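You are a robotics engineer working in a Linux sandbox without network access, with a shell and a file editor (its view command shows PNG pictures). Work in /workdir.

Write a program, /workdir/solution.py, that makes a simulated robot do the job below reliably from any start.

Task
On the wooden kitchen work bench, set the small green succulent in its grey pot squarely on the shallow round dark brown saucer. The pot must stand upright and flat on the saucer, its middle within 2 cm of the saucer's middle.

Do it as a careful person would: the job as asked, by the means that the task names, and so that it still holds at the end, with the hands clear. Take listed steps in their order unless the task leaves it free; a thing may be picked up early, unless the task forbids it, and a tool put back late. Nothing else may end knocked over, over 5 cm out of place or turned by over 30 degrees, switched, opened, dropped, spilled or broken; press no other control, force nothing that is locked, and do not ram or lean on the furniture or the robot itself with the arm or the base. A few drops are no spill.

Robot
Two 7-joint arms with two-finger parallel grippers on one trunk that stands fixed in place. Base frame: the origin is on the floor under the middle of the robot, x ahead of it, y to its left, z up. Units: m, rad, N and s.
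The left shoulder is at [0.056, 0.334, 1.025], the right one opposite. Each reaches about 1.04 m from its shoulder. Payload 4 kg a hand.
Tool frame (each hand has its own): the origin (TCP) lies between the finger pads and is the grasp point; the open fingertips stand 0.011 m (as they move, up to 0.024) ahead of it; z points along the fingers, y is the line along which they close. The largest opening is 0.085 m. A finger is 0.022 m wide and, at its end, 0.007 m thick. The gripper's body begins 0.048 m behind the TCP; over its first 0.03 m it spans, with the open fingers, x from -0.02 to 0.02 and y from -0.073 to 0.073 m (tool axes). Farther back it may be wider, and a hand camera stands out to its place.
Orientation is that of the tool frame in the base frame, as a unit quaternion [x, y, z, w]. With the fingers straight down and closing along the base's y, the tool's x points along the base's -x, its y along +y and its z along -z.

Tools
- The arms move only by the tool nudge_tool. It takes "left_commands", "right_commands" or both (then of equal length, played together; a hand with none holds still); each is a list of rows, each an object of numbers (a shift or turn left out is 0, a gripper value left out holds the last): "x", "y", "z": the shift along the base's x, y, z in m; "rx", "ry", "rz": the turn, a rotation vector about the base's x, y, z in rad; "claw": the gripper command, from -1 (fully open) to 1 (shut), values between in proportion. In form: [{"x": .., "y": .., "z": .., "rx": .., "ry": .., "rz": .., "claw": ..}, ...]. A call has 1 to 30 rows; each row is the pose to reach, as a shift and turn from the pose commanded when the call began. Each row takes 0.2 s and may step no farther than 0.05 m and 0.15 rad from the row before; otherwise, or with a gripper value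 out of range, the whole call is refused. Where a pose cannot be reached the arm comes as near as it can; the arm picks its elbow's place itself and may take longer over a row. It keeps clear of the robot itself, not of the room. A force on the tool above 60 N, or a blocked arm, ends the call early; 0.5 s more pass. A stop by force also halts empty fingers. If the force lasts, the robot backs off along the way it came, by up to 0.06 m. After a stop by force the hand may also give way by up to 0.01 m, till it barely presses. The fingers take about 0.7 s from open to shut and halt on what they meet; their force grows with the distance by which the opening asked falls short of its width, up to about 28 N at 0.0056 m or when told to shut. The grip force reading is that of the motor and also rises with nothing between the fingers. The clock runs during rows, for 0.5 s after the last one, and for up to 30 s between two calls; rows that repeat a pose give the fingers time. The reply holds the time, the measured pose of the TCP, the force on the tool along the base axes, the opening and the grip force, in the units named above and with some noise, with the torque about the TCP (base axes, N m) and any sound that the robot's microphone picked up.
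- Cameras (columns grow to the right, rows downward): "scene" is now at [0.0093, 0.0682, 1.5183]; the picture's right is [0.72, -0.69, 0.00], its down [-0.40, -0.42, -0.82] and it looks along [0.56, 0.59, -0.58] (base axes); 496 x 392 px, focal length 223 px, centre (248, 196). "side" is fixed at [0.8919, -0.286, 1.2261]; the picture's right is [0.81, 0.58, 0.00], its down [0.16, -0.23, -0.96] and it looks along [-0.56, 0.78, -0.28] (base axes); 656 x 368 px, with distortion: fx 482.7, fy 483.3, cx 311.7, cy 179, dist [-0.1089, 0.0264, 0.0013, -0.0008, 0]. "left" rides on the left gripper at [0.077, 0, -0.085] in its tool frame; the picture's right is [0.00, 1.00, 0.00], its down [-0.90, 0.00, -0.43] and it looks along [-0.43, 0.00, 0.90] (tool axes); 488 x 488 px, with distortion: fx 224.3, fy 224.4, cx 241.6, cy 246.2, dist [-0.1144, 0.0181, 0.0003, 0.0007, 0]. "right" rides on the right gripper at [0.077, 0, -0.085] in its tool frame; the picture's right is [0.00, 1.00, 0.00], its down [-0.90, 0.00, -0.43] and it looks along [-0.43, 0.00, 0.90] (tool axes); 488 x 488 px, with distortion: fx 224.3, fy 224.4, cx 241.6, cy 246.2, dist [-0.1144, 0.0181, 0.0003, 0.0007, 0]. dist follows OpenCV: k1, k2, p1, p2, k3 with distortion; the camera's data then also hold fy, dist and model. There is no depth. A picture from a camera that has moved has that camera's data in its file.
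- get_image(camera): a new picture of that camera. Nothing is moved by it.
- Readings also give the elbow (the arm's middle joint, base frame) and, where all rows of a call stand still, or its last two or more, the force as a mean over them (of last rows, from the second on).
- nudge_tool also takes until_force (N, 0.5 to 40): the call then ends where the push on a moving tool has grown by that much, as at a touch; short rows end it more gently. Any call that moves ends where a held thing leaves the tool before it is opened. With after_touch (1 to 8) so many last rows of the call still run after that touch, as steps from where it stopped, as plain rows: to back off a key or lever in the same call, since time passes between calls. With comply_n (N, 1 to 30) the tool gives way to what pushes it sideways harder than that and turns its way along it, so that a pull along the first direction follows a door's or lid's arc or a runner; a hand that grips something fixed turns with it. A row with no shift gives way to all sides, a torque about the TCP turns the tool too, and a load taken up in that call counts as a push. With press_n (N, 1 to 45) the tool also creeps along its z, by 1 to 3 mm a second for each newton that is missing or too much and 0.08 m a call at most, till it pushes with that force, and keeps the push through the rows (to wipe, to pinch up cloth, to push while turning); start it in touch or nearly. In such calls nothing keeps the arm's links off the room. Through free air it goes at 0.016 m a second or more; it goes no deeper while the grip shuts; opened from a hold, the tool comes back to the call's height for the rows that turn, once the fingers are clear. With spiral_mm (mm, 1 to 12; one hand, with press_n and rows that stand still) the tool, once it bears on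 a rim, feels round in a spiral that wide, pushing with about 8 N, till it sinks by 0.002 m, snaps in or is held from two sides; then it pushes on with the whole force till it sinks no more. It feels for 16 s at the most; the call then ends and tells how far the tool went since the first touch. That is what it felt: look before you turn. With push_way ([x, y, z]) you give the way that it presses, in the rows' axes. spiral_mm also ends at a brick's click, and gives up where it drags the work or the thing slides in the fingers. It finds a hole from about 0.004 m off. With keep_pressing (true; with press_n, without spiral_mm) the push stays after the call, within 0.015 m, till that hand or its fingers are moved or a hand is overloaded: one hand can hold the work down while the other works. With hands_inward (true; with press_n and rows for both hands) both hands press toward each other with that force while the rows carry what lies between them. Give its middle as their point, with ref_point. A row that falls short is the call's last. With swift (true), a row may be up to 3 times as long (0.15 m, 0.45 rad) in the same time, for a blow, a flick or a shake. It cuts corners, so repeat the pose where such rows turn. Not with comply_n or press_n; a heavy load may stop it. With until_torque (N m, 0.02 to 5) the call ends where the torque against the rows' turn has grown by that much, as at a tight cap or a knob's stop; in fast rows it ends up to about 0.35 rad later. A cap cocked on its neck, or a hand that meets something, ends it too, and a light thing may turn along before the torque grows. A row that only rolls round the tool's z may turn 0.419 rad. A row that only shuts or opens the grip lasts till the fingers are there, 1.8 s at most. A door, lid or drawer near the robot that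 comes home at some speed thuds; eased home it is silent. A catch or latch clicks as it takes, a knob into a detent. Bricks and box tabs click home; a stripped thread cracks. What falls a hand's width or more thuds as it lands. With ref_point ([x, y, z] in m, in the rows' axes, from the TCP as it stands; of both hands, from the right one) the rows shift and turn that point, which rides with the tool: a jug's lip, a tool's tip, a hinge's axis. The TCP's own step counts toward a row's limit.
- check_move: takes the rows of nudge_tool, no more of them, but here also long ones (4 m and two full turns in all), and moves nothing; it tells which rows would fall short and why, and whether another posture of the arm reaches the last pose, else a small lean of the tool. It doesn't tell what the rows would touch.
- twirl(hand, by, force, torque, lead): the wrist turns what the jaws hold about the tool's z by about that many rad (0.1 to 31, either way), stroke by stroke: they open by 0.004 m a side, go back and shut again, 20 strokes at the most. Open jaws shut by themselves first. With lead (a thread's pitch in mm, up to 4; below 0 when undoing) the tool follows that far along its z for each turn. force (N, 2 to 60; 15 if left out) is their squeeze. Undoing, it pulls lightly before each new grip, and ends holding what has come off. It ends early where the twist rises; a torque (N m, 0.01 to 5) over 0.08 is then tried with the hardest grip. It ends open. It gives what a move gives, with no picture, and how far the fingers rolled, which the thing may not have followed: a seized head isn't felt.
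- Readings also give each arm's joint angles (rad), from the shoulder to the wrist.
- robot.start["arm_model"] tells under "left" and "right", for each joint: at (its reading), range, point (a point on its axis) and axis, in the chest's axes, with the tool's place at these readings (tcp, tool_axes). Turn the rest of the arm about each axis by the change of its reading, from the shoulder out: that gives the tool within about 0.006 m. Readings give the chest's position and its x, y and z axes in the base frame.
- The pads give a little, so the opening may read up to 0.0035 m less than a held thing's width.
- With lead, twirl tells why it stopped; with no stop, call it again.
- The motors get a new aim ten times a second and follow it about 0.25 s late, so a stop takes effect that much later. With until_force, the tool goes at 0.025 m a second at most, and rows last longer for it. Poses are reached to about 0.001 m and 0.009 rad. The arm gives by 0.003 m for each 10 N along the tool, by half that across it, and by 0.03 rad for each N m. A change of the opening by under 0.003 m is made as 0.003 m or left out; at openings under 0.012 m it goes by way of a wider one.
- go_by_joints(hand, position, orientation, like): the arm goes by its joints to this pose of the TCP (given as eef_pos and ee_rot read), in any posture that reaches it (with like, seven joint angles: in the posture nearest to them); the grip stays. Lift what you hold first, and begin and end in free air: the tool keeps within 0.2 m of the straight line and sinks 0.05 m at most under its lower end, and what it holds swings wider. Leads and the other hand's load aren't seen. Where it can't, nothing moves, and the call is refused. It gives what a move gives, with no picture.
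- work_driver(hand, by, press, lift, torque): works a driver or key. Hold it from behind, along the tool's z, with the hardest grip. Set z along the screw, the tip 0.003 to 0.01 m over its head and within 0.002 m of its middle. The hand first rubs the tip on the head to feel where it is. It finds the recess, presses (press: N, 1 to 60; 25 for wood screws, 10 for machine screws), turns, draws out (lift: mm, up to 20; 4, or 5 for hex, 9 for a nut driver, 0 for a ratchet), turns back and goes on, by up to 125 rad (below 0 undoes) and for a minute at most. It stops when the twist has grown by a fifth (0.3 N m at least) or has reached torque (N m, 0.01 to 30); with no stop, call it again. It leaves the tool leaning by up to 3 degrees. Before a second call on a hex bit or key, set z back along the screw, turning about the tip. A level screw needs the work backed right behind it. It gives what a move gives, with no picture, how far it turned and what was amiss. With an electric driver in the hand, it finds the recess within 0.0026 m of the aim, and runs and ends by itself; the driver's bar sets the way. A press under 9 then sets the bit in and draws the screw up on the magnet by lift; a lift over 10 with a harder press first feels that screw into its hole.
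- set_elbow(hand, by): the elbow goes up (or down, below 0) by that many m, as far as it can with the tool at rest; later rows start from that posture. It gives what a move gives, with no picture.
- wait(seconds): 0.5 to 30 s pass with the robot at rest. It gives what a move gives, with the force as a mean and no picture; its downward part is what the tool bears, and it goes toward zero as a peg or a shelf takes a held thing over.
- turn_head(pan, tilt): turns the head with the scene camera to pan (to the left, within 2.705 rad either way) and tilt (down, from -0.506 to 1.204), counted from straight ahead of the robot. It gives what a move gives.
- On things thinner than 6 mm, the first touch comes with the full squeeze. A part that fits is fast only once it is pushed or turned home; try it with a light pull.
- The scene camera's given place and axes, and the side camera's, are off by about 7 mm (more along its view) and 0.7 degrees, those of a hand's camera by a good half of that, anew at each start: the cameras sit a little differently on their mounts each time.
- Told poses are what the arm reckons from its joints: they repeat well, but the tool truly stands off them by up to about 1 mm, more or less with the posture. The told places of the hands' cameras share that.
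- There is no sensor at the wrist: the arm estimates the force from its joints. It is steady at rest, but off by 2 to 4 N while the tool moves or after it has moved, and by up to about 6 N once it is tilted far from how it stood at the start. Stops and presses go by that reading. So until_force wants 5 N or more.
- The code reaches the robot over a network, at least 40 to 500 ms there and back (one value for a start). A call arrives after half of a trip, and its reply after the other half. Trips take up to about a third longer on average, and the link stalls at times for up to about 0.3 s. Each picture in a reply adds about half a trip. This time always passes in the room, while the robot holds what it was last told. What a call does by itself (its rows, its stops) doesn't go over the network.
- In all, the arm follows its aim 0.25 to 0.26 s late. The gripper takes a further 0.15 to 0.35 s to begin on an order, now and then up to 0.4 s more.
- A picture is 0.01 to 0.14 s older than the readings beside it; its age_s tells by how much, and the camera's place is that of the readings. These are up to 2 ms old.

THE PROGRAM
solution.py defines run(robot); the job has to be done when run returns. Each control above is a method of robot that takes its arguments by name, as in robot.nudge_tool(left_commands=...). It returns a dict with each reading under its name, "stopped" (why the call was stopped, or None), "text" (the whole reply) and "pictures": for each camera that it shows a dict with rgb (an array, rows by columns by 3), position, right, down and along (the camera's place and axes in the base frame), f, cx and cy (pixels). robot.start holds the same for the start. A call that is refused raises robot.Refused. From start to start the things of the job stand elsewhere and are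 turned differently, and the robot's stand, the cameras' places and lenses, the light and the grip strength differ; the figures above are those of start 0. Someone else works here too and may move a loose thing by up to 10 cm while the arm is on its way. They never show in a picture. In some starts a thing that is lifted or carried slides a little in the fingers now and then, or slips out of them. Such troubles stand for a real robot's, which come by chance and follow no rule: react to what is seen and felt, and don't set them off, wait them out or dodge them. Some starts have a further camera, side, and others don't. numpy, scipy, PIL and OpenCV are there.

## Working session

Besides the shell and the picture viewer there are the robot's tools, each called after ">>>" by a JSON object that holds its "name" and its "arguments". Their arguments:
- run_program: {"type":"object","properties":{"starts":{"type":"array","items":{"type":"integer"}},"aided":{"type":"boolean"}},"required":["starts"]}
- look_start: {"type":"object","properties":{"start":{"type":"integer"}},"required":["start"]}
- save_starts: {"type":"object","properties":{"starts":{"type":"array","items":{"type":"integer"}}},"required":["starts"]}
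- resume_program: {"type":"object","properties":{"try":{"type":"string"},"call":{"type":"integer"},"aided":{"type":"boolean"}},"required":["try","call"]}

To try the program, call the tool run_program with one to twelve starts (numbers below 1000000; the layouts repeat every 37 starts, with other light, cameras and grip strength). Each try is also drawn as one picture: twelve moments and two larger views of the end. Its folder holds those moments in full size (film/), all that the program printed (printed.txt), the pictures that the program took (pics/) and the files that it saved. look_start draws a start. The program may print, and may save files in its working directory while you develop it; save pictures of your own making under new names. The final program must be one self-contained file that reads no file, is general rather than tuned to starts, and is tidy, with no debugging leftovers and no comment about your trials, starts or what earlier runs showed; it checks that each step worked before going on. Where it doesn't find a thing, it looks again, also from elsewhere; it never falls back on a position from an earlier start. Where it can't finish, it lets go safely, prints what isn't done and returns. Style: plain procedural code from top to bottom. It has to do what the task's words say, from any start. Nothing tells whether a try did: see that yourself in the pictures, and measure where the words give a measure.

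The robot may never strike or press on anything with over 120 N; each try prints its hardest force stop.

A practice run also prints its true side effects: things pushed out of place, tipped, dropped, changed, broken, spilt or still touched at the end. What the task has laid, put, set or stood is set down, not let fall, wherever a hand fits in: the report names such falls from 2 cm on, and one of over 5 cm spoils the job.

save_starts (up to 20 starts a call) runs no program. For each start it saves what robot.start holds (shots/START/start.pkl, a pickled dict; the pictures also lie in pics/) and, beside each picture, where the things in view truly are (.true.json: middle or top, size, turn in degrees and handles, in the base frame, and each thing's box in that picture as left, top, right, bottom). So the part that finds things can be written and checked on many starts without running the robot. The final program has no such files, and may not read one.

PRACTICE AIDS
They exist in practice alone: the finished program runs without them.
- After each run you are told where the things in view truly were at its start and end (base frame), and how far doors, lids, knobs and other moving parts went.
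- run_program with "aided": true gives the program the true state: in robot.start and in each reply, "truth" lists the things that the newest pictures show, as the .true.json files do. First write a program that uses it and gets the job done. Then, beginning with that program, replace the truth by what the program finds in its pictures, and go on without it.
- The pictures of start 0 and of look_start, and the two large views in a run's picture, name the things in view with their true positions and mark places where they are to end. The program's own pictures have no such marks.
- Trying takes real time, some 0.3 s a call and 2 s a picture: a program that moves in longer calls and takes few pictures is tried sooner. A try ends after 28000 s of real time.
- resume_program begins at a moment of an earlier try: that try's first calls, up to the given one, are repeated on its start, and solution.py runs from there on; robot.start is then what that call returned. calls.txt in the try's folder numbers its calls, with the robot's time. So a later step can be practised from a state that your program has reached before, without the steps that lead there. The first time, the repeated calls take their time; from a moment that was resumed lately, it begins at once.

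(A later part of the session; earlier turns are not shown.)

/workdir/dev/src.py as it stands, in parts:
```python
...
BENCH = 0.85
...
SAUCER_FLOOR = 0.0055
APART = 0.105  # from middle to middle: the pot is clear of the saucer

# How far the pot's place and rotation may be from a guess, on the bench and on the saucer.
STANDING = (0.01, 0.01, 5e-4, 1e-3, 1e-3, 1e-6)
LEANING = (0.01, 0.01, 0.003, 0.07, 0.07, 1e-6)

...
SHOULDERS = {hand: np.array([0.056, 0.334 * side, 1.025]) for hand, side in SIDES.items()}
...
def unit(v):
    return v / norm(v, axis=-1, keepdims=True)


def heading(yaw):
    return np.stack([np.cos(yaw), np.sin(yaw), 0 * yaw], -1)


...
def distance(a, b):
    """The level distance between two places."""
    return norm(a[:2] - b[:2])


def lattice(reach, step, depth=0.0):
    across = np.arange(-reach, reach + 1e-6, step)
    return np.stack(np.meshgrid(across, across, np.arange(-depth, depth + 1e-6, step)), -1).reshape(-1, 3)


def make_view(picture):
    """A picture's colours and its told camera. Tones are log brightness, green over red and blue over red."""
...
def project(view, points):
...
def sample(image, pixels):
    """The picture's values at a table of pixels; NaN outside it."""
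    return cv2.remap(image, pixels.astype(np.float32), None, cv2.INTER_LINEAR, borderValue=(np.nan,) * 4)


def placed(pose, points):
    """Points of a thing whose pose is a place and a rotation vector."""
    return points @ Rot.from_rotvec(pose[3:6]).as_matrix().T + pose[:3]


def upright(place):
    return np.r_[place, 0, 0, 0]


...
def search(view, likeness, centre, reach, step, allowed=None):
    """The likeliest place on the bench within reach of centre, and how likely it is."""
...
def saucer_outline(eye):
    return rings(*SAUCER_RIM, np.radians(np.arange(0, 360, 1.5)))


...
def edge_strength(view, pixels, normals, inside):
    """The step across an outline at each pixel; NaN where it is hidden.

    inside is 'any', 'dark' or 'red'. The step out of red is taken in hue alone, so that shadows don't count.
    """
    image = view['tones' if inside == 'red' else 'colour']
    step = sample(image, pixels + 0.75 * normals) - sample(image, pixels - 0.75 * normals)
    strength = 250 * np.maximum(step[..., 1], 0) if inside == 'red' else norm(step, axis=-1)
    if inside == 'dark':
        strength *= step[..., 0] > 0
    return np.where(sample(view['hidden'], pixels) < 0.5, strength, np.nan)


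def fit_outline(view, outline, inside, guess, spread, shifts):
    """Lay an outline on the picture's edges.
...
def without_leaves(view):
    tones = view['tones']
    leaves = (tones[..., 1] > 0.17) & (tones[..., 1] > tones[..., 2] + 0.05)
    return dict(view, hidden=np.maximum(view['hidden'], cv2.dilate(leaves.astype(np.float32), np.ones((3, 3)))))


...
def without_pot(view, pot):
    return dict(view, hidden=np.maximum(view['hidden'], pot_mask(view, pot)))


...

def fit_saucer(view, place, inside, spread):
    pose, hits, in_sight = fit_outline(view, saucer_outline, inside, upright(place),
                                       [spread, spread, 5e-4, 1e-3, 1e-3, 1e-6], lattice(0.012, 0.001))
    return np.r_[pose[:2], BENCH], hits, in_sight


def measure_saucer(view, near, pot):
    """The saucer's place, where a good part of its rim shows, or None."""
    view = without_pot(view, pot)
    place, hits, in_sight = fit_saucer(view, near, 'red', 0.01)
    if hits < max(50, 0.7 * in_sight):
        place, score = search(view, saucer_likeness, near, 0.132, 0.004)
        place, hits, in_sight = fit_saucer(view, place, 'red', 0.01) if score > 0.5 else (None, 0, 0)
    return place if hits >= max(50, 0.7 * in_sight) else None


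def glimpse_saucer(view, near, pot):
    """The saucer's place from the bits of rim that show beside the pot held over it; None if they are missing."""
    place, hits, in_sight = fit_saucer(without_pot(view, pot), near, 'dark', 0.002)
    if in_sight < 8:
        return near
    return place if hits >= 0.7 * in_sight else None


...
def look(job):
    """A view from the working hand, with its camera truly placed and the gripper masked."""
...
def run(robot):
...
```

View /tmp/a.png

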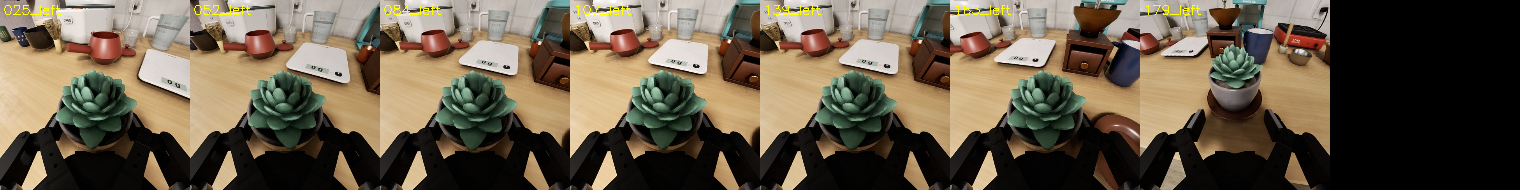

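View /tmp/b.png

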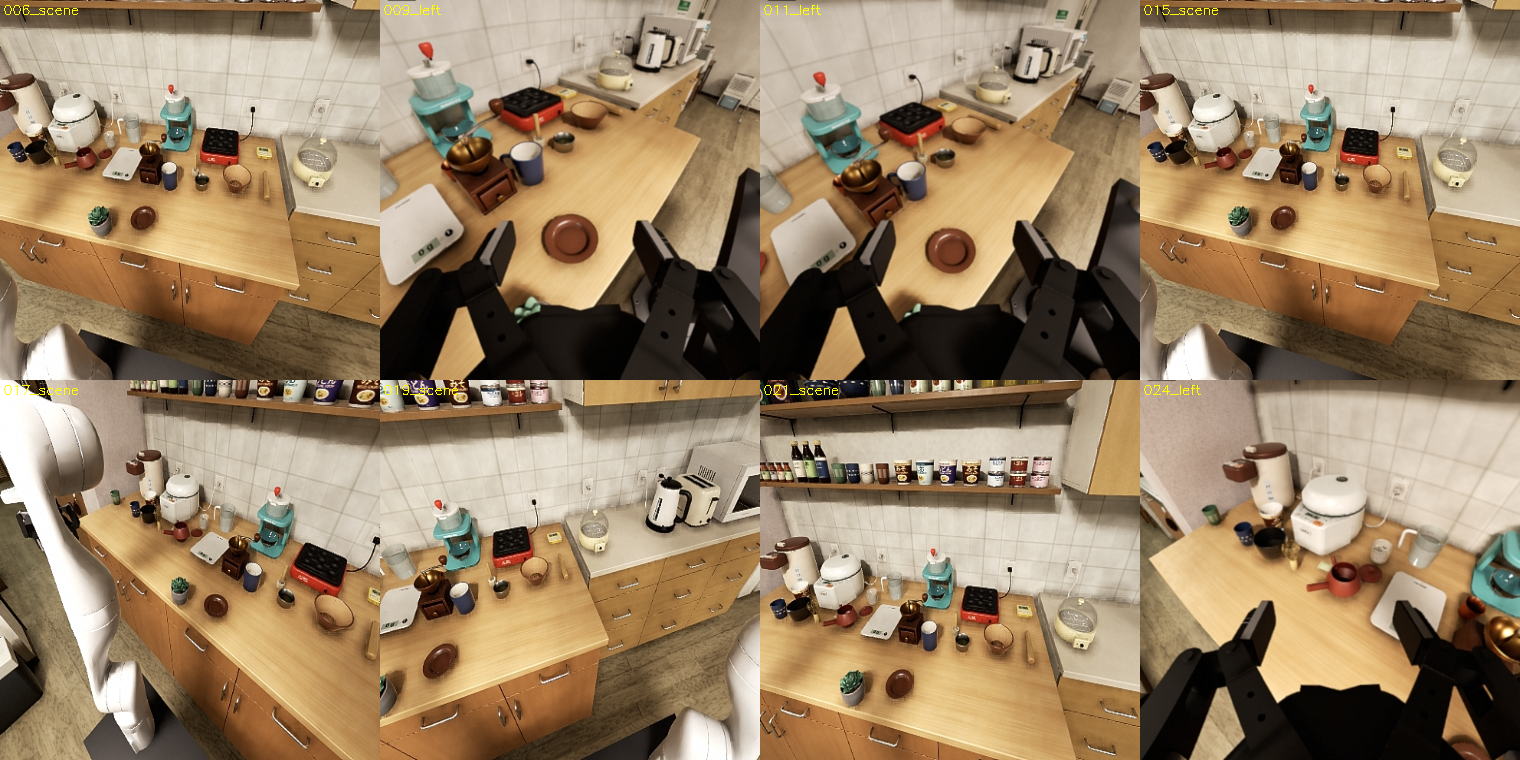

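```bash
cd /workdir && cat runs/023_start111012/pics/009_left.json | head -c 700; echo; ls runs/023_start111012/pics | grep png | tr '\n' ' '; cat > /tmp/rep.py <<'E'
import sys,json,glob,numpy as np,cv2,importlib.util
spec=importlib.util.spec_from_file_location('s',sys.argv[1] if len(sys.argv)>1 else '/workdir/dev/src.py'); S=importlib.util.module_from_spec(spec); spec.loader.exec_module(S)
def load(f):
    j=json.load(open(f[:-4]+'.json')); j['rgb']=cv2.imread(f)[...,::-1].copy()
    for k in('position','right','down','along','dist'):
        if k in j: j[k]=np.array(j[k])
    return j
class R:
    def __init__(s,p): s.p=p
    def get_image(s,camera): return {'pictures':{camera:s.p}}
def view_of(f,job):
    job['robot']=R(load(f)); return S.look(job)
def newjob(): return {'hand':'left','gap':0.085,'mounts':{'left':{'place':S.MOUNT_PLACE,'axes':S.MOUNT_AXES,'hits':90}}}
if __name__=='__main__':
    d='/workdir/runs/023_start111012/pics/'
    v=S.make_view(load(d+'006_scene.png'))
    al=lambda p:(p[...,0]>0.25)*1.0
    sa=S.search(v,S.saucer_likeness,np.array([.65,0]),1.2,.008,al); po=S.search(v,S.pot_likeness,np.array([.65,0]),1.2,.008,al); print(sa,po)
    fo=S.fit_outline
    def fit(*a):
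        r=fo(*a); print('   ',a[1].__name__,a[2],np.round(r[0][:3],4),r[1:]); return r
    S.fit_outline=fit
    se=S.search
    def srch(*a):
        r=se(*a); print('    search',a[1].__name__,r); return r
    S.search=srch
    job=newjob()
    for f in sorted(glob.glob(d+'*left.png'))[1:8]:
        print(f[-12:]); v=view_of(f,job); print('  ->',S.measure_saucer(v,sa[0],S.upright(po[0])))
E
python3 /tmp/rep.py
```

```text
{"position": [0.4121, 0.4494, 1.1949], "right": [-0.7448, -0.6672, 0.0012], "down": [-0.5174, 0.5763, -0.6326], "along": [0.4214, -0.4719, -0.7744], "f": 224.3, "cx": 241.6, "cy": 246.2, "fy": 224.4, "dist": [-0.1144, 0.0181, 0.0003, 0.0007, 0], "model": "radial", "age_s": 0.025}
000_left.png 000_right.png 000_scene.png 000_side.png 006_scene.png 009_left.png 011_left.png 015_scene.png 017_scene.png 019_scene.png 021_scene.png 024_left.png 026_left.png 029_left.png 032_left.png 034_left.png 037_left.png 039_left.png 042_left.png 044_left.png 048_left.png 050_left.png 053_left.png 055_left.png 057_left.png 060_left.png 062_left.png 068_left.png (array([0.522, 0.328, 0.85 ]), np.float64(0.9308995309884484)) (array([0.442, 0.48 , 0.85 ]), np.float32(0.8800031))
009_left.png
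    gripper_outline dark [-0.0002  0.0046  0.0031] (145, 160)
    saucer_outline red [0.5134 0.3364 0.8502] (143, 240)
    search saucer_likeness (array([0.518, 0.336, 0.85 ]), np.float64(0.9688372093020415))
    saucer_outline red [0.5134 0.3364 0.8502] (142, 240)
  -> None
011_left.png
    saucer_outline red [0.5141 0.3357 0.8501] (149, 240)
    search saucer_likeness (array([0.518, 0.336, 0.85 ]), np.float64(0.9690533341656556))
    saucer_outline red [0.5141 0.3358 0.8501] (149, 240)
  -> None
024_left.png
    saucer_outline red [0.522 0.328 0.85 ] (0, 0)
    search saucer_likeness (array([0.634, 0.46 , 0.85 ]), np.float64(4.1007987183645304e-05))
  -> None
026_left.png
    saucer_outline red [0.522 0.328 0.85 ] (0, 0)
    search saucer_likeness (array([0.654, 0.28 , 0.85 ]), np.float64(0.018485497988245676))
  -> None
029_left.png
    saucer_outline red [0.522 0.328 0.85 ] (0, 0)
    search saucer_likeness (array([0.39 , 0.196, 0.85 ]), np.float64(0.0))
  -> None
032_left.png
    saucer_outline red [0.5127 0.3353 0.8501] (184, 240)
  -> [0.51271083 0.33528717 0.85      ]
034_left.png
    saucer_outline red [0.5133 0.3397 0.8502] (167, 240)
    search saucer_likeness (array([0.514, 0.336, 0.85 ]), np.float64(0.9651749142630713))
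    saucer_outline red [0.5133 0.3397 0.8503] (167, 240)
  -> None
```

```bash
cd /workdir && cat > /tmp/rep2.py <<'E'
import sys; sys.path.insert(0,'/tmp'); sys.argv=sys.argv[:1]
from rep import *
d='/workdir/runs/023_start111012/pics/'
job=newjob(); ims=[]
for f in ('009','034'):
    v=view_of(d+f+'_left.png',job)
    pose,h,n=S.fit_outline(v,S.saucer_outline,'red',S.upright(np.array([0.513,0.336,0.85])),[.01,.01,5e-4,1e-3,1e-3,1e-6],S.lattice(.012,.001))
    pts,t=S.saucer_outline(None); px=S.project(v,S.placed(pose,pts)); run=S.unit(S.project(v,S.placed(pose,pts+1e-4*t))-px); nr=np.stack([run[:,1],-run[:,0]],1)
    steps=np.arange(-5,5.01,.25)
    for ins in('red','dark'):
        st=S.edge_strength(v,px[:,None]+steps[:,None]*nr[:,None],nr[:,None],ins)
        print(f,ins,'top ',np.round(np.nanmax(st,1)[::10]).astype(int).tolist())
        print(f,ins,'peak',steps[np.nanargmax(st,1)][::10].tolist())
    for ins in ('red','dark','any'):
        print(ins,S.fit_outline(v,S.saucer_outline,ins,S.upright(np.array([0.513,0.336,0.85])),[.01,.01,5e-4,1e-3,1e-3,1e-6],S.lattice(.012,.001)))
    c=px.mean(0).astype(int); r=50; K=4
    im=cv2.imread(d+f+'_left.png')[c[1]-r:c[1]+r,c[0]-r:c[0]+r]; im=cv2.resize(im,None,fx=K,fy=K,interpolation=cv2.INTER_NEAREST)
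    hue=v['tones'][c[1]-r:c[1]+r,c[0]-r:c[0]+r,1]; hue=cv2.resize(np.clip((hue+0.7)*400,0,255).astype(np.uint8),None,fx=K,fy=K,interpolation=cv2.INTER_NEAREST); hue=cv2.cvtColor(hue,cv2.COLOR_GRAY2BGR)
    for i in (im,hue):
        for p in px[::10]: cv2.circle(i,tuple(((p-c+r+.5)*K).astype(int)),1,(0,255,0),-1)
    ims+= [im,hue]
cv2.imwrite('/tmp/a.png',np.hstack(ims))
E
python3 /tmp/rep2.py
```

```text
009 red top  [40, 36, 32, 31, 36, 35, 26, 37, 40, 38, 45, 50, 53, 51, 52, 52, 50, 53, 52, 50, 52, 46, 43, 43]
009 red peak [1.25, 1.5, 2.25, 1.75, 1.25, 1.5, -0.5, -0.75, -0.5, -0.25, 0.25, 0.5, 0.5, 0.75, 0.75, 0.75, 0.75, 0.5, 0.0, 0.0, -0.25, -0.75, -0.5, 0.5]
009 dark top  [96, 97, 104, 101, 102, 91, 54, 53, 63, 62, 79, 87, 102, 97, 104, 107, 101, 100, 102, 100, 103, 90, 76, 96]
009 dark peak [2.25, 2.5, 3.0, 2.75, 2.25, 1.75, 1.75, -0.5, 0.0, 0.25, 0.75, 0.75, 1.25, 1.5, 1.5, 1.5, 1.25, 1.0, 1.0, 0.5, 0.25, 0.0, 0.0, 1.5]
red (array([ 5.13399782e-01,  3.36404222e-01,  8.50243757e-01,  7.89202221e-04,
        3.79166397e-04, -5.36240493e-15]), 142, 240)
dark (array([5.14085291e-01, 3.37184578e-01, 8.50521307e-01, 6.65522595e-04,
       4.38066550e-04, 8.66745711e-14]), 160, 240)
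any (array([5.14062520e-01, 3.37167156e-01, 8.50518511e-01, 6.65053646e-04,
       4.38872616e-04, 1.68249789e-13]), 160, 240)
034 red top  [45, 32, 39, 34, 32, 29, 32, 27, 30, 26, 31, 35, 46, 51, 50, 51, 50, 53, 51, 53, 49, 50, 48, 47]
034 red peak [-1.0, -0.5, 0.5, 1.0, 1.0, 1.75, 1.0, 0.75, 0.5, 0.5, -0.75, -0.25, 0.0, 0.25, 0.75, 1.0, 1.5, 1.5, 1.0, 0.75, 0.5, 0.25, -0.25, -0.5]
034 dark top  [83, 66, 97, 104, 106, 102, 101, 90, 68, 55, 36, 48, 79, 95, 93, 98, 95, 109, 106, 106, 96, 97, 95, 89]
034 dark peak [-0.75, 0.5, 1.0, 2.0, 2.0, 2.75, 2.25, 2.0, 1.25, 2.0, -0.25, 0.0, 0.5, 1.0, 1.25, 2.0, 2.25, 2.0, 1.5, 1.5, 1.25, 0.75, 0.25, 0.0]
red (array([ 5.13290429e-01,  3.39676871e-01,  8.50272686e-01, -4.73259558e-04,
        1.22088728e-03,  5.51949709e-15]), 167, 240)
dark (array([ 5.12949404e-01,  3.40531086e-01,  8.50384811e-01, -6.06332409e-04,
        1.04299960e-03,  8.73554723e-15]), 157, 240)
any (array([ 5.12949361e-01,  3.40529283e-01,  8.50385738e-01, -6.01494372e-04,
        1.04355949e-03,  2.43283495e-14]), 157, 240)
```

View /tmp/a.png

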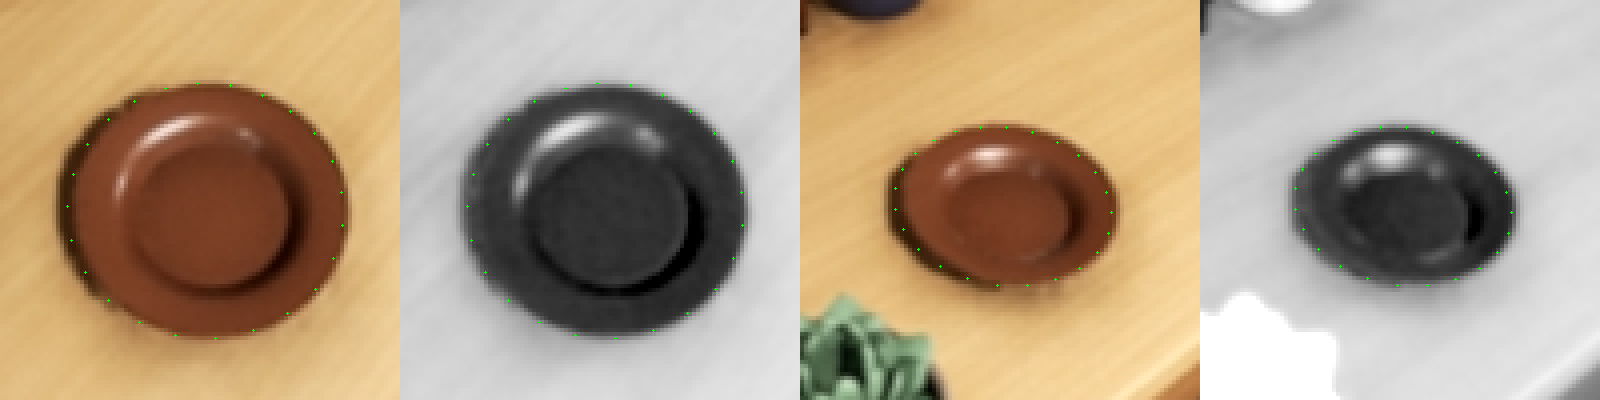

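```bash
cd /workdir && ls dev | tr '\n' ' '; echo; ls shots | wc -l; ls shots | tr '\n' ' '; echo; ls shots/0 shots/0/pics | tr '\n' ' '; python3 - <<'E'
import json,glob
f=glob.glob('/workdir/shots/0/pics/*left*.true.json')[0]; j=json.load(open(f)); print(type(j), str(j)[:700])
E
nproc; ls runs/*/log.pkl | wc -l
```

```text
S1.npy X1.pkl build.sh common.py data.py ev_lean.py faults.py final_v1.py grip0.py grip1.py kin.py lib.py midway.py old_aided.py pics.py see.py sheet.py src.py src_v8.py sum.py t1.py t2.py t3.py t4.py t5.py t6.py t7.py t8.py t9.py top.py u.py wrap.py 
20
0 1 10 11 12 13 14 15 16 17 18 19 2 3 4 5 6 7 8 9 
shots/0: pics start.pkl  shots/0/pics: 000_left.json 000_left.png 000_left.true.json 000_right.json 000_right.png 000_right.true.json 000_scene.json 000_scene.png 000_scene.true.json 000_side.json 000_side.png 000_side.true.json <class 'dict'> {'time_s': 0.0, 'things': [{'name': 'succulent', 'centre': [0.556, 0.826, 0.902], 'size': [0.084, 0.084, 0.105], 'yaw': -104.0, 'tilt': 0, 'foot_top_z': [0.85, 0.955], 'box': [299, 370, 354, 434]}, {'name': 'small dish', 'centre': [0.57, 0.279, 0.86], 'size': [0.11, 0.105, 0.019], 'yaw': 123.0, 'tilt': 0, 'foot_top_z': [0.85, 0.869]}, {'name': 'oil pot', 'centre': [0.74, 0.11, 0.868], 'size': [0.07, 0.067, 0.035], 'yaw': 0.0, 'tilt': 0, 'foot_top_z': [0.85, 0.885]}, {'name': 'fourth bench drawer', 'centre': [0.615, -0.068, 0.704], 'handles': [[0.401, -0.067, 0.722]], 'moves': 'slides', 'axis': [-1.0, 0.0, 0.0], 'now': 0.0, 'shut_open': [0.0, 0.4], 'box': [-14, 277, 66, 314]}, {'name': 'sesam
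2
62
```

>>> {"name": "save_starts", "arguments": {"starts": [1001,1002,1003,1004,1005,1006,1007,1008,1009,1010,1011,1012,1013,1014,1015,1016,1017,1018,1019,1020]}}

```text
shots/1001: start.pkl, pics/000_scene.true.json, pics/000_right.true.json, pics/000_left.true.json, pics/000_side.true.json
shots/1002: start.pkl, pics/000_scene.true.json, pics/000_right.true.json, pics/000_left.true.json, pics/000_side.true.json
shots/1003: start.pkl, pics/000_scene.true.json, pics/000_right.true.json, pics/000_left.true.json, pics/000_side.true.json
shots/1004: start.pkl, pics/000_scene.true.json, pics/000_right.true.json, pics/000_left.true.json, pics/000_side.true.json
shots/1005: start.pkl, pics/000_scene.true.json, pics/000_right.true.json, pics/000_left.true.json, pics/000_side.true.json
shots/1006: start.pkl, pics/000_scene.true.json, pics/000_right.true.json, pics/000_left.true.json, pics/000_side.true.json
shots/1007: start.pkl, pics/000_scene.true.json, pics/000_right.true.json, pics/000_left.true.json, pics/000_side.true.json
shots/1008: start.pkl, pics/000_scene.true.json, pics/000_right.true.json, pics/000_left.true.json, pics/000_side.true.json
shots/1009: start.pkl, pics/000_scene.true.json, pics/000_right.true.json, pics/000_left.true.json, pics/000_side.true.json
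shots/1010: start.pkl, pics/000_scene.true.json, pics/000_right.true.json, pics/000_left.true.json, pics/000_side.true.json
shots/1011: start.pkl, pics/000_scene.true.json, pics/000_right.true.json, pics/000_left.true.json, pics/000_side.true.json
shots/1012: start.pkl, pics/000_scene.true.json, pics/000_right.true.json, pics/000_left.true.json, pics/000_side.true.json
shots/1013: start.pkl, pics/000_scene.true.json, pics/000_right.true.json, pics/000_left.true.json, pics/000_side.true.json
shots/1014: start.pkl, pics/000_scene.true.json, pics/000_right.true.json, pics/000_left.true.json, pics/000_side.true.json
shots/1015: start.pkl, pics/000_scene.true.json, pics/000_right.true.json, pics/000_left.true.json, pics/000_side.true.json
shots/1016: start.pkl, pics/000_scene.true.json, pics/000_right.true.json, pics/000_left.true.json, pics/000_side.true.json
shots/1017: start.pkl, pics/000_scene.true.json, pics/000_right.true.json, pics/000_left.true.json, pics/000_side.true.json
shots/1018: start.pkl, pics/000_scene.true.json, pics/000_right.true.json, pics/000_left.true.json, pics/000_side.true.json
shots/1019: start.pkl, pics/000_scene.true.json, pics/000_right.true.json, pics/000_left.true.json, pics/000_side.true.json
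shots/1020: start.pkl, pics/000_scene.true.json, pics/000_right.true.json, pics/000_left.true.json, pics/000_side.true.json
```

```bash
cd /workdir && cat > dev/mkset.py <<'E'
"""Collect hand pictures with the true saucer and pot -> /tmp/set.pkl (raw pictures, mounts)."""
import sys,glob,json,pickle,re,os,numpy as np,cv2
sys.path.insert(0,'/workdir/dev'); import src as S
def load(f):
    j=json.load(open(f[:-4]+'.json')); j['rgb']=cv2.imread(f)[...,::-1].copy()
    for k in('position','right','down','along','dist'):
        if k in j: j[k]=np.array(j[k])
    return j
class R:
    def __init__(s,p): s.p=p
    def get_image(s,camera): return {'pictures':{camera:s.p}}
nom={'place':S.MOUNT_PLACE,'axes':S.MOUNT_AXES,'hits':90}
out=[]
def add(tag,kind,job,hand,pic,dish,pot,shut):
    job.update(hand=hand,gap=0.08 if shut else 0.085,robot=R(pic)); v=S.look(job)
    v=S.without_pot(v,pot); pts=S.saucer_outline(None)[0]+dish
    if ((pts-v['place'])@v['axes'][:,2]).min()<0.03: return
    vis=(S.sample(v['hidden'],S.project(v,pts)[None])<0.5).sum()
    if vis>=(8 if shut else 50) and np.linalg.norm(v['place']-dish)<0.55:
        out.append(dict(tag=tag,kind=kind,hand=hand,pic=pic,mount=dict(job['mounts'][hand]),dish=dish,pot=pot,shut=shut,vis=int(vis)))
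# layouts' true places
lay={}
for d in sorted(glob.glob('/workdir/shots/*')):
    n=int(os.path.basename(d)); T={}
    for f in glob.glob(d+'/pics/*.true.json'):
        for t in json.load(open(f))['things']: T[t['name']]=t
    if 'small dish' not in T or 'succulent' not in T: continue
    dish=np.r_[T['small dish']['centre'][:2],.85]; pot=S.upright(np.r_[T['succulent']['centre'][:2],.85]); lay[n%37]=(dish,pot)
    for h in('left','right'):
        add(f'shot{n}{h[0]}','shot',{'mounts':dict(left=nom,right=nom)},h,load(f'{d}/pics/000_{h}.png'),dish,pot,False)
for f in sorted(glob.glob('/workdir/runs/*/log.pkl')):
    run=f.split('/')[-2]
    if int(run[:3])<6: continue
    job={'mounts':dict(left=nom,right=nom)}
    for i,e in enumerate(pickle.load(open(f,'rb'))):
        if e['cam']=='scene' or not e.get('dish') or not e.get('lastpot') or e['dish']['tilt']>1: continue
        p=e['lastpot']; st=e['stack']
        if p['tilt']>3: continue
        kind='examine' if 'examine_saucer' in st else 'inspect' if 'inspect' in st else 'carry' if 'carry' in st else None
        if kind: add(f'{run}:{i}',kind,job,e['cam'],e['pic'],np.r_[e['dish']['centre'][:2],.85],S.upright(np.r_[p['centre'][:2],p['foot_top_z'][0]]),e['shut'])
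for d in sorted(glob.glob('/workdir/runs/0[12]*')):
    run=os.path.basename(d); n=int(run.split('start')[1])
    if int(run[:3])<19 or int(run[:3])==22 or n%37 not in lay: continue
    fs=[f for f in sorted(glob.glob(d+'/pics/*.png')) if ('left' in f or 'right' in f) and '000_' not in f]
    if fs: add(run,'examine',{'mounts':dict(left=nom,right=nom)},'left' if 'left' in fs[0] else 'right',load(fs[0]),*lay[n%37],False)
pickle.dump(out,open('/tmp/set.pkl','wb'))
import collections; print(collections.Counter(o['kind'] for o in out), len(lay))
E
python3 dev/mkset.py
```

```text
Counter({'carry': 217, 'examine': 93, 'inspect': 41, 'shot': 39}) 22
```

>>> {"name": "save_starts", "arguments": {"starts": [1021,1022,1023,1024,1025,1026,1027,1028,1029,1030,1031,1032,1033,1034,1035,1036,2010,3009,4008,5007]}}

```text
shots/1021: start.pkl, pics/000_scene.true.json, pics/000_right.true.json, pics/000_left.true.json, pics/000_side.true.json
shots/1022: start.pkl, pics/000_scene.true.json, pics/000_right.true.json, pics/000_left.true.json, pics/000_side.true.json
shots/1023: start.pkl, pics/000_scene.true.json, pics/000_right.true.json, pics/000_left.true.json, pics/000_side.true.json
shots/1024: start.pkl, pics/000_scene.true.json, pics/000_right.true.json, pics/000_left.true.json, pics/000_side.true.json
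shots/1025: start.pkl, pics/000_scene.true.json, pics/000_right.true.json, pics/000_left.true.json, pics/000_side.true.json
shots/1026: start.pkl, pics/000_scene.true.json, pics/000_right.true.json, pics/000_left.true.json, pics/000_side.true.json
shots/1027: start.pkl, pics/000_scene.true.json, pics/000_right.true.json, pics/000_left.true.json, pics/000_side.true.json
shots/1028: start.pkl, pics/000_scene.true.json, pics/000_right.true.json, pics/000_left.true.json, pics/000_side.true.json
shots/1029: start.pkl, pics/000_scene.true.json, pics/000_right.true.json, pics/000_left.true.json, pics/000_side.true.json
shots/1030: start.pkl, pics/000_scene.true.json, pics/000_right.true.json, pics/000_left.true.json, pics/000_side.true.json
shots/1031: start.pkl, pics/000_scene.true.json, pics/000_right.true.json, pics/000_left.true.json, pics/000_side.true.json
shots/1032: start.pkl, pics/000_scene.true.json, pics/000_right.true.json, pics/000_left.true.json, pics/000_side.true.json
shots/1033: start.pkl, pics/000_scene.true.json, pics/000_right.true.json, pics/000_left.true.json, pics/000_side.true.json
shots/1034: start.pkl, pics/000_scene.true.json, pics/000_right.true.json, pics/000_left.true.json, pics/000_side.true.json
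shots/1035: start.pkl, pics/000_scene.true.json, pics/000_right.true.json, pics/000_left.true.json, pics/000_side.true.json
shots/1036: start.pkl, pics/000_scene.true.json, pics/000_right.true.json, pics/000_left.true.json, pics/000_side.true.json
shots/2010: start.pkl, pics/000_scene.true.json, pics/000_right.true.json, pics/000_left.true.json, pics/000_side.true.json
shots/3009: start.pkl, pics/000_scene.true.json, pics/000_right.true.json, pics/000_left.true.json, pics/000_side.true.json
shots/4008: start.pkl, pics/000_scene.true.json, pics/000_right.true.json, pics/000_left.true.json, pics/000_side.true.json
shots/5007: start.pkl, pics/000_scene.true.json, pics/000_right.true.json, pics/000_left.true.json, pics/000_side.true.json
```

```bash
cd /workdir && python3 dev/mkset.py && cat > dev/ev_hue.py <<'E'
import sys,pickle,numpy as np,cv2
sys.path.insert(0,'/workdir/dev'); import src as S
from multiprocessing import Pool
D=pickle.load(open('/tmp/set.pkl','rb'))
class R:
    def __init__(s,p): s.p=p
    def get_image(s,camera): return {'pictures':{camera:s.p}}
def view(o):
    return S.look({'hand':o['hand'],'gap':0.08,'mounts':{o['hand']:o['mount']},'robot':R(o['pic'])})
def with_alpha(v,a,gain=1.0):
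    t=v['tones'].copy(); t[...,1]=gain*(t[...,1]-a*t[...,2]); return dict(v,tones=t)
AL=(0,0.2,0.3,0.4,0.5,0.6)
def one(i):
    o=D[i]; v=S.without_pot(view(o),o['pot']); rng=np.random.default_rng(i); near=o['dish']+np.r_[rng.uniform(-.006,.006,2),0]; r=[]
    for a in AL:
        p,h,n=S.fit_saucer(with_alpha(v,a,1/(1-a)),near,'red',0.01); r.append((*(1000*(p-o['dish'])[:2]),h,n))
    return r
if __name__=='__main__':
    with Pool(2) as P: Rr=np.array(P.map(one,range(len(D))))
    np.save('/tmp/hue.npy',Rr)
    for kind in('examine','shot','carry','inspect'):
        m=np.array([o['kind']==kind and o['vis']>=72 for o in D]); print(kind,m.sum())
        for k,a in enumerate(AL):
            x=Rr[m,k]; e=np.hypot(x[:,0],x[:,1]); q=x[:,2]/np.maximum(x[:,3],1)
            print('  a',a,'ratio min/5%%/25%%/50%% %.2f %.2f %.2f %.2f'%tuple(np.percentile(q,[0,5,25,50])),' <0.7:',(q<.7).sum(),' err 50/90/max %.1f %.1f %.1f'%tuple(np.percentile(e,[50,90,100])))
E
python3 dev/ev_hue.py
```

```text
Counter({'carry': 217, 'examine': 110, 'shot': 63, 'inspect': 41}) 37
examine 110
  a 0 ratio min/5%/25%/50% 0.60 0.76 0.91 1.00  <0.7: 3  err 50/90/max 1.6 2.5 3.6
  a 0.2 ratio min/5%/25%/50% 0.78 0.86 0.95 0.99  <0.7: 0  err 50/90/max 1.6 2.6 3.6
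  a 0.3 ratio min/5%/25%/50% 0.90 0.93 0.96 0.98  <0.7: 0  err 50/90/max 1.6 2.6 3.7
  a 0.4 ratio min/5%/25%/50% 0.76 0.83 0.89 0.95  <0.7: 0  err 50/90/max 1.6 2.7 3.7
  a 0.5 ratio min/5%/25%/50% 0.59 0.70 0.78 0.86  <0.7: 6  err 50/90/max 1.7 2.9 3.6
  a 0.6 ratio min/5%/25%/50% 0.47 0.66 0.79 0.84  <0.7: 12  err 50/90/max 2.0 3.3 5.7
shot 63
  a 0 ratio min/5%/25%/50% 0.55 0.72 0.79 0.88  <0.7: 2  err 50/90/max 3.1 5.9 19.7
  a 0.2 ratio min/5%/25%/50% 0.72 0.76 0.86 0.94  <0.7: 0  err 50/90/max 3.3 5.4 19.0
  a 0.3 ratio min/5%/25%/50% 0.72 0.78 0.93 0.97  <0.7: 0  err 50/90/max 3.5 5.3 18.6
  a 0.4 ratio min/5%/25%/50% 0.68 0.79 0.92 0.97  <0.7: 1  err 50/90/max 3.9 5.5 18.1
  a 0.5 ratio min/5%/25%/50% 0.59 0.69 0.83 0.89  <0.7: 4  err 50/90/max 4.3 6.4 17.3
  a 0.6 ratio min/5%/25%/50% 0.49 0.67 0.77 0.81  <0.7: 6  err 50/90/max 5.1 7.1 15.0
carry 68
  a 0 ratio min/5%/25%/50% 0.56 0.74 0.84 0.94  <0.7: 2  err 50/90/max 1.6 3.6 7.1
  a 0.2 ratio min/5%/25%/50% 0.60 0.68 0.86 0.96  <0.7: 5  err 50/90/max 1.7 3.5 7.3
  a 0.3 ratio min/5%/25%/50% 0.64 0.70 0.86 0.97  <0.7: 4  err 50/90/max 1.8 3.4 7.4
  a 0.4 ratio min/5%/25%/50% 0.63 0.73 0.83 0.96  <0.7: 2  err 50/90/max 1.9 3.7 7.7
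  a 0.5 ratio min/5%/25%/50% 0.36 0.66 0.79 0.90  <0.7: 6  err 50/90/max 2.0 4.1 15.2
  a 0.6 ratio min/5%/25%/50% 0.43 0.62 0.71 0.80  <0.7: 17  err 50/90/max 2.1 4.5 16.2
inspect 41
  a 0 ratio min/5%/25%/50% 0.82 0.82 0.86 0.88  <0.7: 0  err 50/90/max 1.1 2.2 2.9
  a 0.2 ratio min/5%/25%/50% 0.77 0.78 0.84 0.86  <0.7: 0  err 50/90/max 1.1 2.1 2.9
  a 0.3 ratio min/5%/25%/50% 0.67 0.69 0.80 0.83  <0.7: 4  err 50/90/max 1.2 2.2 2.9
  a 0.4 ratio min/5%/25%/50% 0.52 0.55 0.65 0.73  <0.7: 18  err 50/90/max 1.3 2.3 3.0
  a 0.5 ratio min/5%/25%/50% 0.43 0.51 0.58 0.64  <0.7: 24  err 50/90/max 1.5 2.5 3.3
  a 0.6 ratio min/5%/25%/50% 0.44 0.52 0.56 0.63  <0.7: 30  err 50/90/max 1.8 2.7 3.5
```

```bash
cd /workdir && cat > dev/ev_hue2.py <<'E'
import sys; sys.path.insert(0,'/workdir/dev')
from ev_hue import *
Rr=np.load('/tmp/hue.npy')
def neg(i):
    o=D[i]; v=S.without_pot(view(o),o['pot']); rng=np.random.default_rng(i); r=[]
    cands=[]; excl=[o['dish']]
    for _ in range(3):
        al=lambda p: np.all([np.linalg.norm(p-e,axis=-1)>0.07 for e in excl],0)*1.0
        p,s=S.search(v,S.saucer_likeness,o['dish'],0.4,0.008,al); excl.append(p); cands.append(('other',p,s))
    for d in (0.02,0.03,0.05): cands.append(('shift',o['dish']+d*S.heading(np.array(rng.uniform(0,6.3))),d))
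    for kind,p,s in cands:
        fits=[S.fit_saucer(with_alpha(v,a,1/(1-a)),p,'red',0.01) for a in(0,0.3)]
        q,h,n=max(fits,key=lambda f:f[1]); e=S.distance(q,o['dish'])
        if e>0.008 and h>=50: r.append((round(h/n,2),h,n,kind,round(float(s),2),round(1000*e),o['kind'],o['tag']))
    return r
if __name__=='__main__':
    best=np.where((Rr[:,0,2]>=Rr[:,2,2])[:,None],Rr[:,0],Rr[:,2])
    for kind in('examine','shot','carry','inspect'):
        m=np.array([o['kind']==kind and o['vis']>=72 for o in D]); x=best[m]; e=np.hypot(x[:,0],x[:,1]); q=x[:,2]/np.maximum(x[:,3],1)
        print(kind,'ratio min/5%%/25%%/50%% %.2f %.2f %.2f %.2f'%tuple(np.percentile(q,[0,5,25,50])),' <0.7:',(q<.7).sum(),' err 50/90/max %.1f %.1f %.1f'%tuple(np.percentile(e,[50,90,100])))
    print('inspect vis',sorted(o['vis'] for o in D if o['kind']=='inspect')[:5])
    with Pool(2) as P: N=sum(P.map(neg,[i for i,o in enumerate(D) if o['kind']!='shot']),[])
    for n in sorted(N,reverse=True)[:12]: print(n)
E
python3 dev/ev_hue2.py
```

```text
examine ratio min/5%/25%/50% 0.90 0.94 0.98 1.00  <0.7: 0  err 50/90/max 1.6 2.6 3.6
shot ratio min/5%/25%/50% 0.72 0.78 0.93 0.98  <0.7: 0  err 50/90/max 3.5 5.3 18.6
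carry ratio min/5%/25%/50% 0.64 0.75 0.87 0.97  <0.7: 2  err 50/90/max 1.6 3.5 7.4
inspect ratio min/5%/25%/50% 0.82 0.82 0.86 0.88  <0.7: 0  err 50/90/max 1.2 2.2 2.9
inspect vis [138, 139, 139, 139, 139]
(1.0, 100, 100, 'other', 0.46, 475, 'carry', '012_start3:34')
(0.99, 109, 110, 'other', 0.8, 491, 'examine', '023_start370001')
(0.92, 220, 240, 'other', 0.29, 395, 'carry', '015_start7:9')
(0.87, 80, 92, 'other', 0.64, 490, 'examine', '007_start1:1')
(0.86, 79, 92, 'other', 0.55, 477, 'carry', '007_start1:10')
(0.85, 74, 87, 'other', 0.49, 494, 'carry', '017_start1:31')
(0.83, 73, 88, 'other', 0.47, 476, 'carry', '017_start1:20')
(0.81, 75, 93, 'other', 0.7, 507, 'examine', '017_start1:23')
(0.8, 73, 91, 'other', 0.67, 490, 'examine', '017_start1:1')
(0.78, 119, 153, 'other', 0.7, 437, 'examine', '012_start18:1')
(0.74, 177, 240, 'other', 0.53, 456, 'examine', '007_start4:1')
(0.73, 74, 101, 'other', 0.64, 473, 'examine', '008_start8:1')
```

```bash
cd /workdir && python3 - <<'E'
p='dev/src.py'; s=open(p).read()
def rep(a,b):
    global s
    assert s.count(a)==1,a; s=s.replace(a,b)
rep('''APART = 0.105  # from middle to middle: the pot is clear of the saucer
''','''APART = 0.105  # from middle to middle: the pot is clear of the saucer

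# Weights on a picture's tones that part the saucer from the wood. Maroon also parts it from a warm shadow.
HUES = {'red': (0, 250, 0), 'maroon': (0, 360, -110)}
''')
rep('''    inside is 'any', 'dark' or 'red'. The step out of red is taken in hue alone, so that shadows don't count.
    """
    image = view['tones' if inside == 'red' else 'colour']
    step = sample(image, pixels + 0.75 * normals) - sample(image, pixels - 0.75 * normals)
    strength = 250 * np.maximum(step[..., 1], 0) if inside == 'red' else norm(step, axis=-1)
''','''    inside is 'any', 'dark' or a hue. The step out of a hue is taken without brightness, so that shadows don't count.
    """
    image = view['tones' if inside in HUES else 'colour']
    step = sample(image, pixels + 0.75 * normals) - sample(image, pixels - 0.75 * normals)
    strength = np.maximum(step @ HUES[inside], 0) if inside in HUES else norm(step, axis=-1)
''')
rep('''def fit_saucer(view, place, inside, spread):
    pose, hits, in_sight = fit_outline(view, saucer_outline, inside, upright(place),
                                       [spread, spread, 5e-4, 1e-3, 1e-3, 1e-6], lattice(0.012, 0.001))
    return np.r_[pose[:2], BENCH], hits, in_sight
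''','''def fit_saucer(view, place, insides, spread):
    fits = [fit_outline(view, saucer_outline, inside, upright(place), [spread, spread, 5e-4, 1e-3, 1e-3, 1e-6],
                        lattice(0.012, 0.001)) for inside in insides]
    pose, hits, in_sight = max(fits, key=lambda fit: fit[1])
    return np.r_[pose[:2], BENCH], hits, in_sight
''')
rep("fit_saucer(view, near, 'red', 0.01)","fit_saucer(view, near, HUES, 0.01)")
rep("fit_saucer(view, place, 'red', 0.01)","fit_saucer(view, place, HUES, 0.01)")
rep("near, 'dark', 0.002)","near, ['dark'], 0.002)")
open(p,'w').write(s)
E
python3 /tmp/rep.py | grep -E "png|->" | tr '\n' ' '; echo
cat > dev/audit.py <<'E'
import sys,glob,os,json,numpy as np
sys.path.insert(0,'/tmp'); sys.argv=sys.argv[:1]
from rep import *
from multiprocessing import Pool
lay={}
for d in glob.glob('/workdir/shots/*'):
    T={t['name']:t for f in glob.glob(d+'/pics/*.true.json') for t in json.load(open(f))['things']}
    if 'small dish' in T and 'succulent' in T: lay[int(os.path.basename(d))%37]=[np.r_[T[k]['centre'][:2],.85] for k in('small dish','succulent')]
def one(d):
    run=os.path.basename(d); dish,pot=lay[int(run.split('start')[1])%37]; out=[]
    fs=[f for f in sorted(glob.glob(d+'/pics/*.png')) if '000_' not in f]
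    sc=[f for f in fs if 'scene' in f]
    if not sc: return out
    v=S.make_view(load(sc[0])); al=lambda p:(p[...,0]>.25)*(np.min([np.linalg.norm((p-s)*S.LEVEL,axis=-1) for s in S.SHOULDERS.values()],0)<1.08)
    for nm,lk,t in(('pot',S.pot_likeness,pot),('sau',S.saucer_likeness,dish)):
        p,s=S.search(v,lk,np.array([.65,0]),1.2,.008,al); p2,s2=S.search(v,lk,np.array([.65,0]),1.2,.008,lambda q:al(q)*(np.linalg.norm(q-p,axis=-1)>.09))
        out.append(('survey_'+nm,float(s),run,round(1000*S.distance(p,t)),round(float(s2),2))); out.append(('lead_'+nm,float(s-s2),run))
    job=newjob(); hand=[f for f in fs if 'left' in f]
    for f in hand[:1]: view_of(f,job); out.append(('calib',job['mounts']['left']['hits'],run))
    for f in hand[1:6]+hand[-1:]:
        v=view_of(f,job); end=f==hand[-1]; near=dish if end else pot
        if not end and not 0.08<S.distance(job['tcp'],pot)+0.02<0.16: continue
        place,score=S.search(v,S.pot_likeness,near,.16,.004)
        _,h,n=S.fit_outline(S.without_leaves(v),S.pot_outline,'any',S.upright(place+end*S.SAUCER_FLOOR*S.UP),S.LEANING if end else S.STANDING,S.lattice(.024,.0015))
        out.append(('end' if end else 'approach',float(score+h/max(n,45)),run,f[-12:-9],round(float(score),2),h,n))
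    return out
if __name__=='__main__':
    ds=[d for d in sorted(glob.glob('/workdir/runs/0*')) if int(os.path.basename(d)[:3]) in (7,19,20,21,23,*range(24,99))]
    with Pool(2) as P: O=sum(P.map(one,ds),[])
    for k in sorted({o[0] for o in O}):
        x=sorted([o[1:] for o in O if o[0]==k]); print(k,len(x),'median %.2f'%x[len(x)//2][0],'lowest',[(round(a[0],2),*a[1:]) for a in x[:3]])
E
python3 dev/audit.py
```

```text
009_left.png   -> [0.51296139 0.33590006 0.85      ] 011_left.png   -> [0.51368503 0.33553423 0.85      ] 024_left.png   -> None 026_left.png   -> None 029_left.png   -> None 032_left.png   -> [0.51295812 0.33548466 0.85      ] 034_left.png   -> [0.51293894 0.33760111 0.85      ] 
approach 199 median 1.72 lowest [(0.22, '023_start111012', '011', 0.0, 10, 15), (0.32, '023_start111012', '032', 0.05, 12, 26), (0.67, '020_start22', '011', 0.13, 24, 27)]
calib 46 median 154.00 lowest [(121, '019_start54'), (128, '007_start37'), (129, '020_start23')]
end 46 median 1.70 lowest [(1.3, '007_start49', '042', 0.62, 71, 104), (1.47, '020_start23', '052', 0.64, 78, 95), (1.51, '019_start37', '060', 0.8, 65, 92)]
lead_pot 47 median 0.53 lowest [(0.17, '021_start31'), (0.21, '023_start703007'), (0.25, '020_start26')]
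lead_sau 47 median 0.34 lowest [(0.13, '021_start35'), (0.19, '019_start55'), (0.22, '021_start31')]
survey_pot 47 median 0.81 lowest [(0.62, '023_start703007', 31, 0.41), (0.67, '020_start26', 35, 0.42), (0.69, '020_start23', 49, 0.43)]
survey_sau 47 median 0.92 lowest [(0.84, '007_start40', 5, 0.55), (0.84, '019_start40', 5, 0.55), (0.84, '023_start444016', 23, 0.6)]
```

```bash
cd /workdir && python3 - <<'E'
import glob,cv2,numpy as np,json,os
fs=[f for f in sorted(glob.glob('runs/023_start481004/pics/*left.png')) if '000_' not in f]
P=[np.array(json.load(open(f[:-4]+'.json'))['position']) for f in fs]
g=[i for i,p in enumerate(P) if p[2]<0.996]
ims=[]
for i in g:
    j=i+1
    while j+1<len(P) and P[j+1][2]<1.04 and np.linalg.norm(P[j+1]-P[j])<0.12 and P[j+1][2]>1.005: j+=1
    col=[]
    for k in (i,j):
        im=cv2.resize(cv2.imread(fs[k])[120:440,84:404],(220,220)); cv2.putText(im,os.path.basename(fs[k])[:3],(3,14),0,0.5,(0,255,255),1); col.append(im)
    ims.append(np.vstack(col))
cv2.imwrite('/tmp/a.png',np.hstack(ims))
E
```

```text
(no output)
```

View /tmp/a.png

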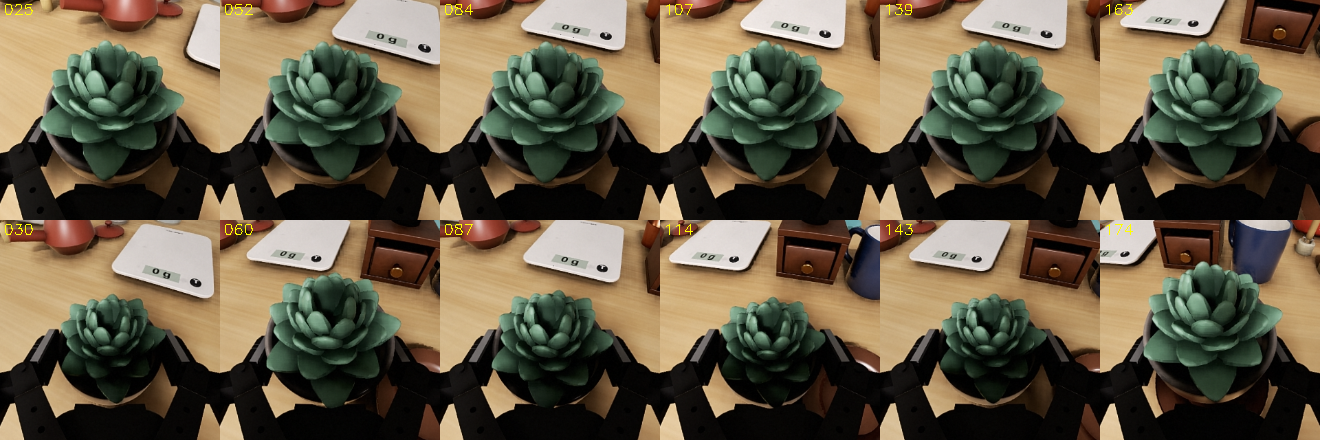

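```bash
cd /workdir && sed -i 's/for a in x\[:3\]\])/for a in x[:(12 if k=="approach" else 1)]])/' dev/audit.py && python3 dev/audit.py | grep ^approach; head -c 900 dev/faults.py; grep -c . dev/faults.py
cat > /tmp/extra.py <<'E'

_survey=survey; _FIRST=[]
def survey(job):
    r=_survey(job)
    if not _FIRST:
        _FIRST.append(1)
        s=job['saucer']
        wrong={(0.50,0.41):(0.80,-0.025),(0.51,0.34):(0.80,-0.075),(0.66,-0.11):(0.52,-0.69),(0.87,-0.02):(1.145,-0.123)}
        k=min(wrong,key=lambda k:np.hypot(k[0]-s[0],k[1]-s[1])); job['saucer']=np.r_[wrong[k],BENCH]; print('MISLED to',wrong[k])
    return r
E
cat dev/src.py dev/wrap.py /tmp/extra.py > solution.py; python3 -c "import ast; ast.parse(open('/workdir/solution.py').read())"
```

```text
approach 199 median 1.72 lowest [(0.22, '023_start111012', '011', 0.0, 10, 15), (0.32, '023_start111012', '032', 0.05, 12, 26), (0.67, '020_start22', '011', 0.13, 24, 27), (1.26, '007_start49', '019', 0.5, 80, 104), (1.3, '007_start49', '017', 0.58, 76, 105), (1.31, '020_start25', '011', 0.99, 33, 103), (1.32, '007_start49', '009', 0.66, 60, 91), (1.33, '007_start49', '012', 0.61, 73, 101), (1.35, '007_start49', '014', 0.6, 76, 102), (1.39, '020_start21', '016', 0.59, 43, 54), (1.49, '020_start23', '022', 0.66, 77, 93), (1.49, '021_start36', '021', 0.81, 60, 88)]

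# ---- fault injection, chosen by the start's head pan
_PAN={0.808:0,0.62:1,0.016:2,0.642:3,-0.316:4,-0.017:(5,8),-0.148:6,-0.044:7,-0.091:9,0.103:10,0.054:11,0.721:12,-0.021:13,-0.131:14,0.218:15,0.269:16,0.759:17,0.182:18,-0.311:19}
_F={'todo':[]}
_run2=run
def run(robot):
    global SIDES,HEAD_POSES
    n=_PAN.get(robot.start['head pan, tilt'][0])
    if n==(5,8): n=5 if robot.start['head pan, tilt'][1]<0.75 else 8
    _F['todo']=list(_PLAN.get(n,[])); print('FAULTS',_F['todo'])
    if 'right' in _F['todo']: SIDES={'right':-1,'left':1}; _F['todo'].remove('right')
    if 'nohead' in _F['todo']: HEAD_POSES=(); _F['todo'].remove('nohead')
    _run2(robot)
_carry_to=carry_to
def carry_to(job,place,height,step,yaw=None,**guard):
    f=_F['todo'][0] if _F['todo'] else None; way=distance(place,job['saucer']); u=heading(job['yaw']); w=np.cross(UP,u)
    if f and 'put_aside' not in _STACK and44
```

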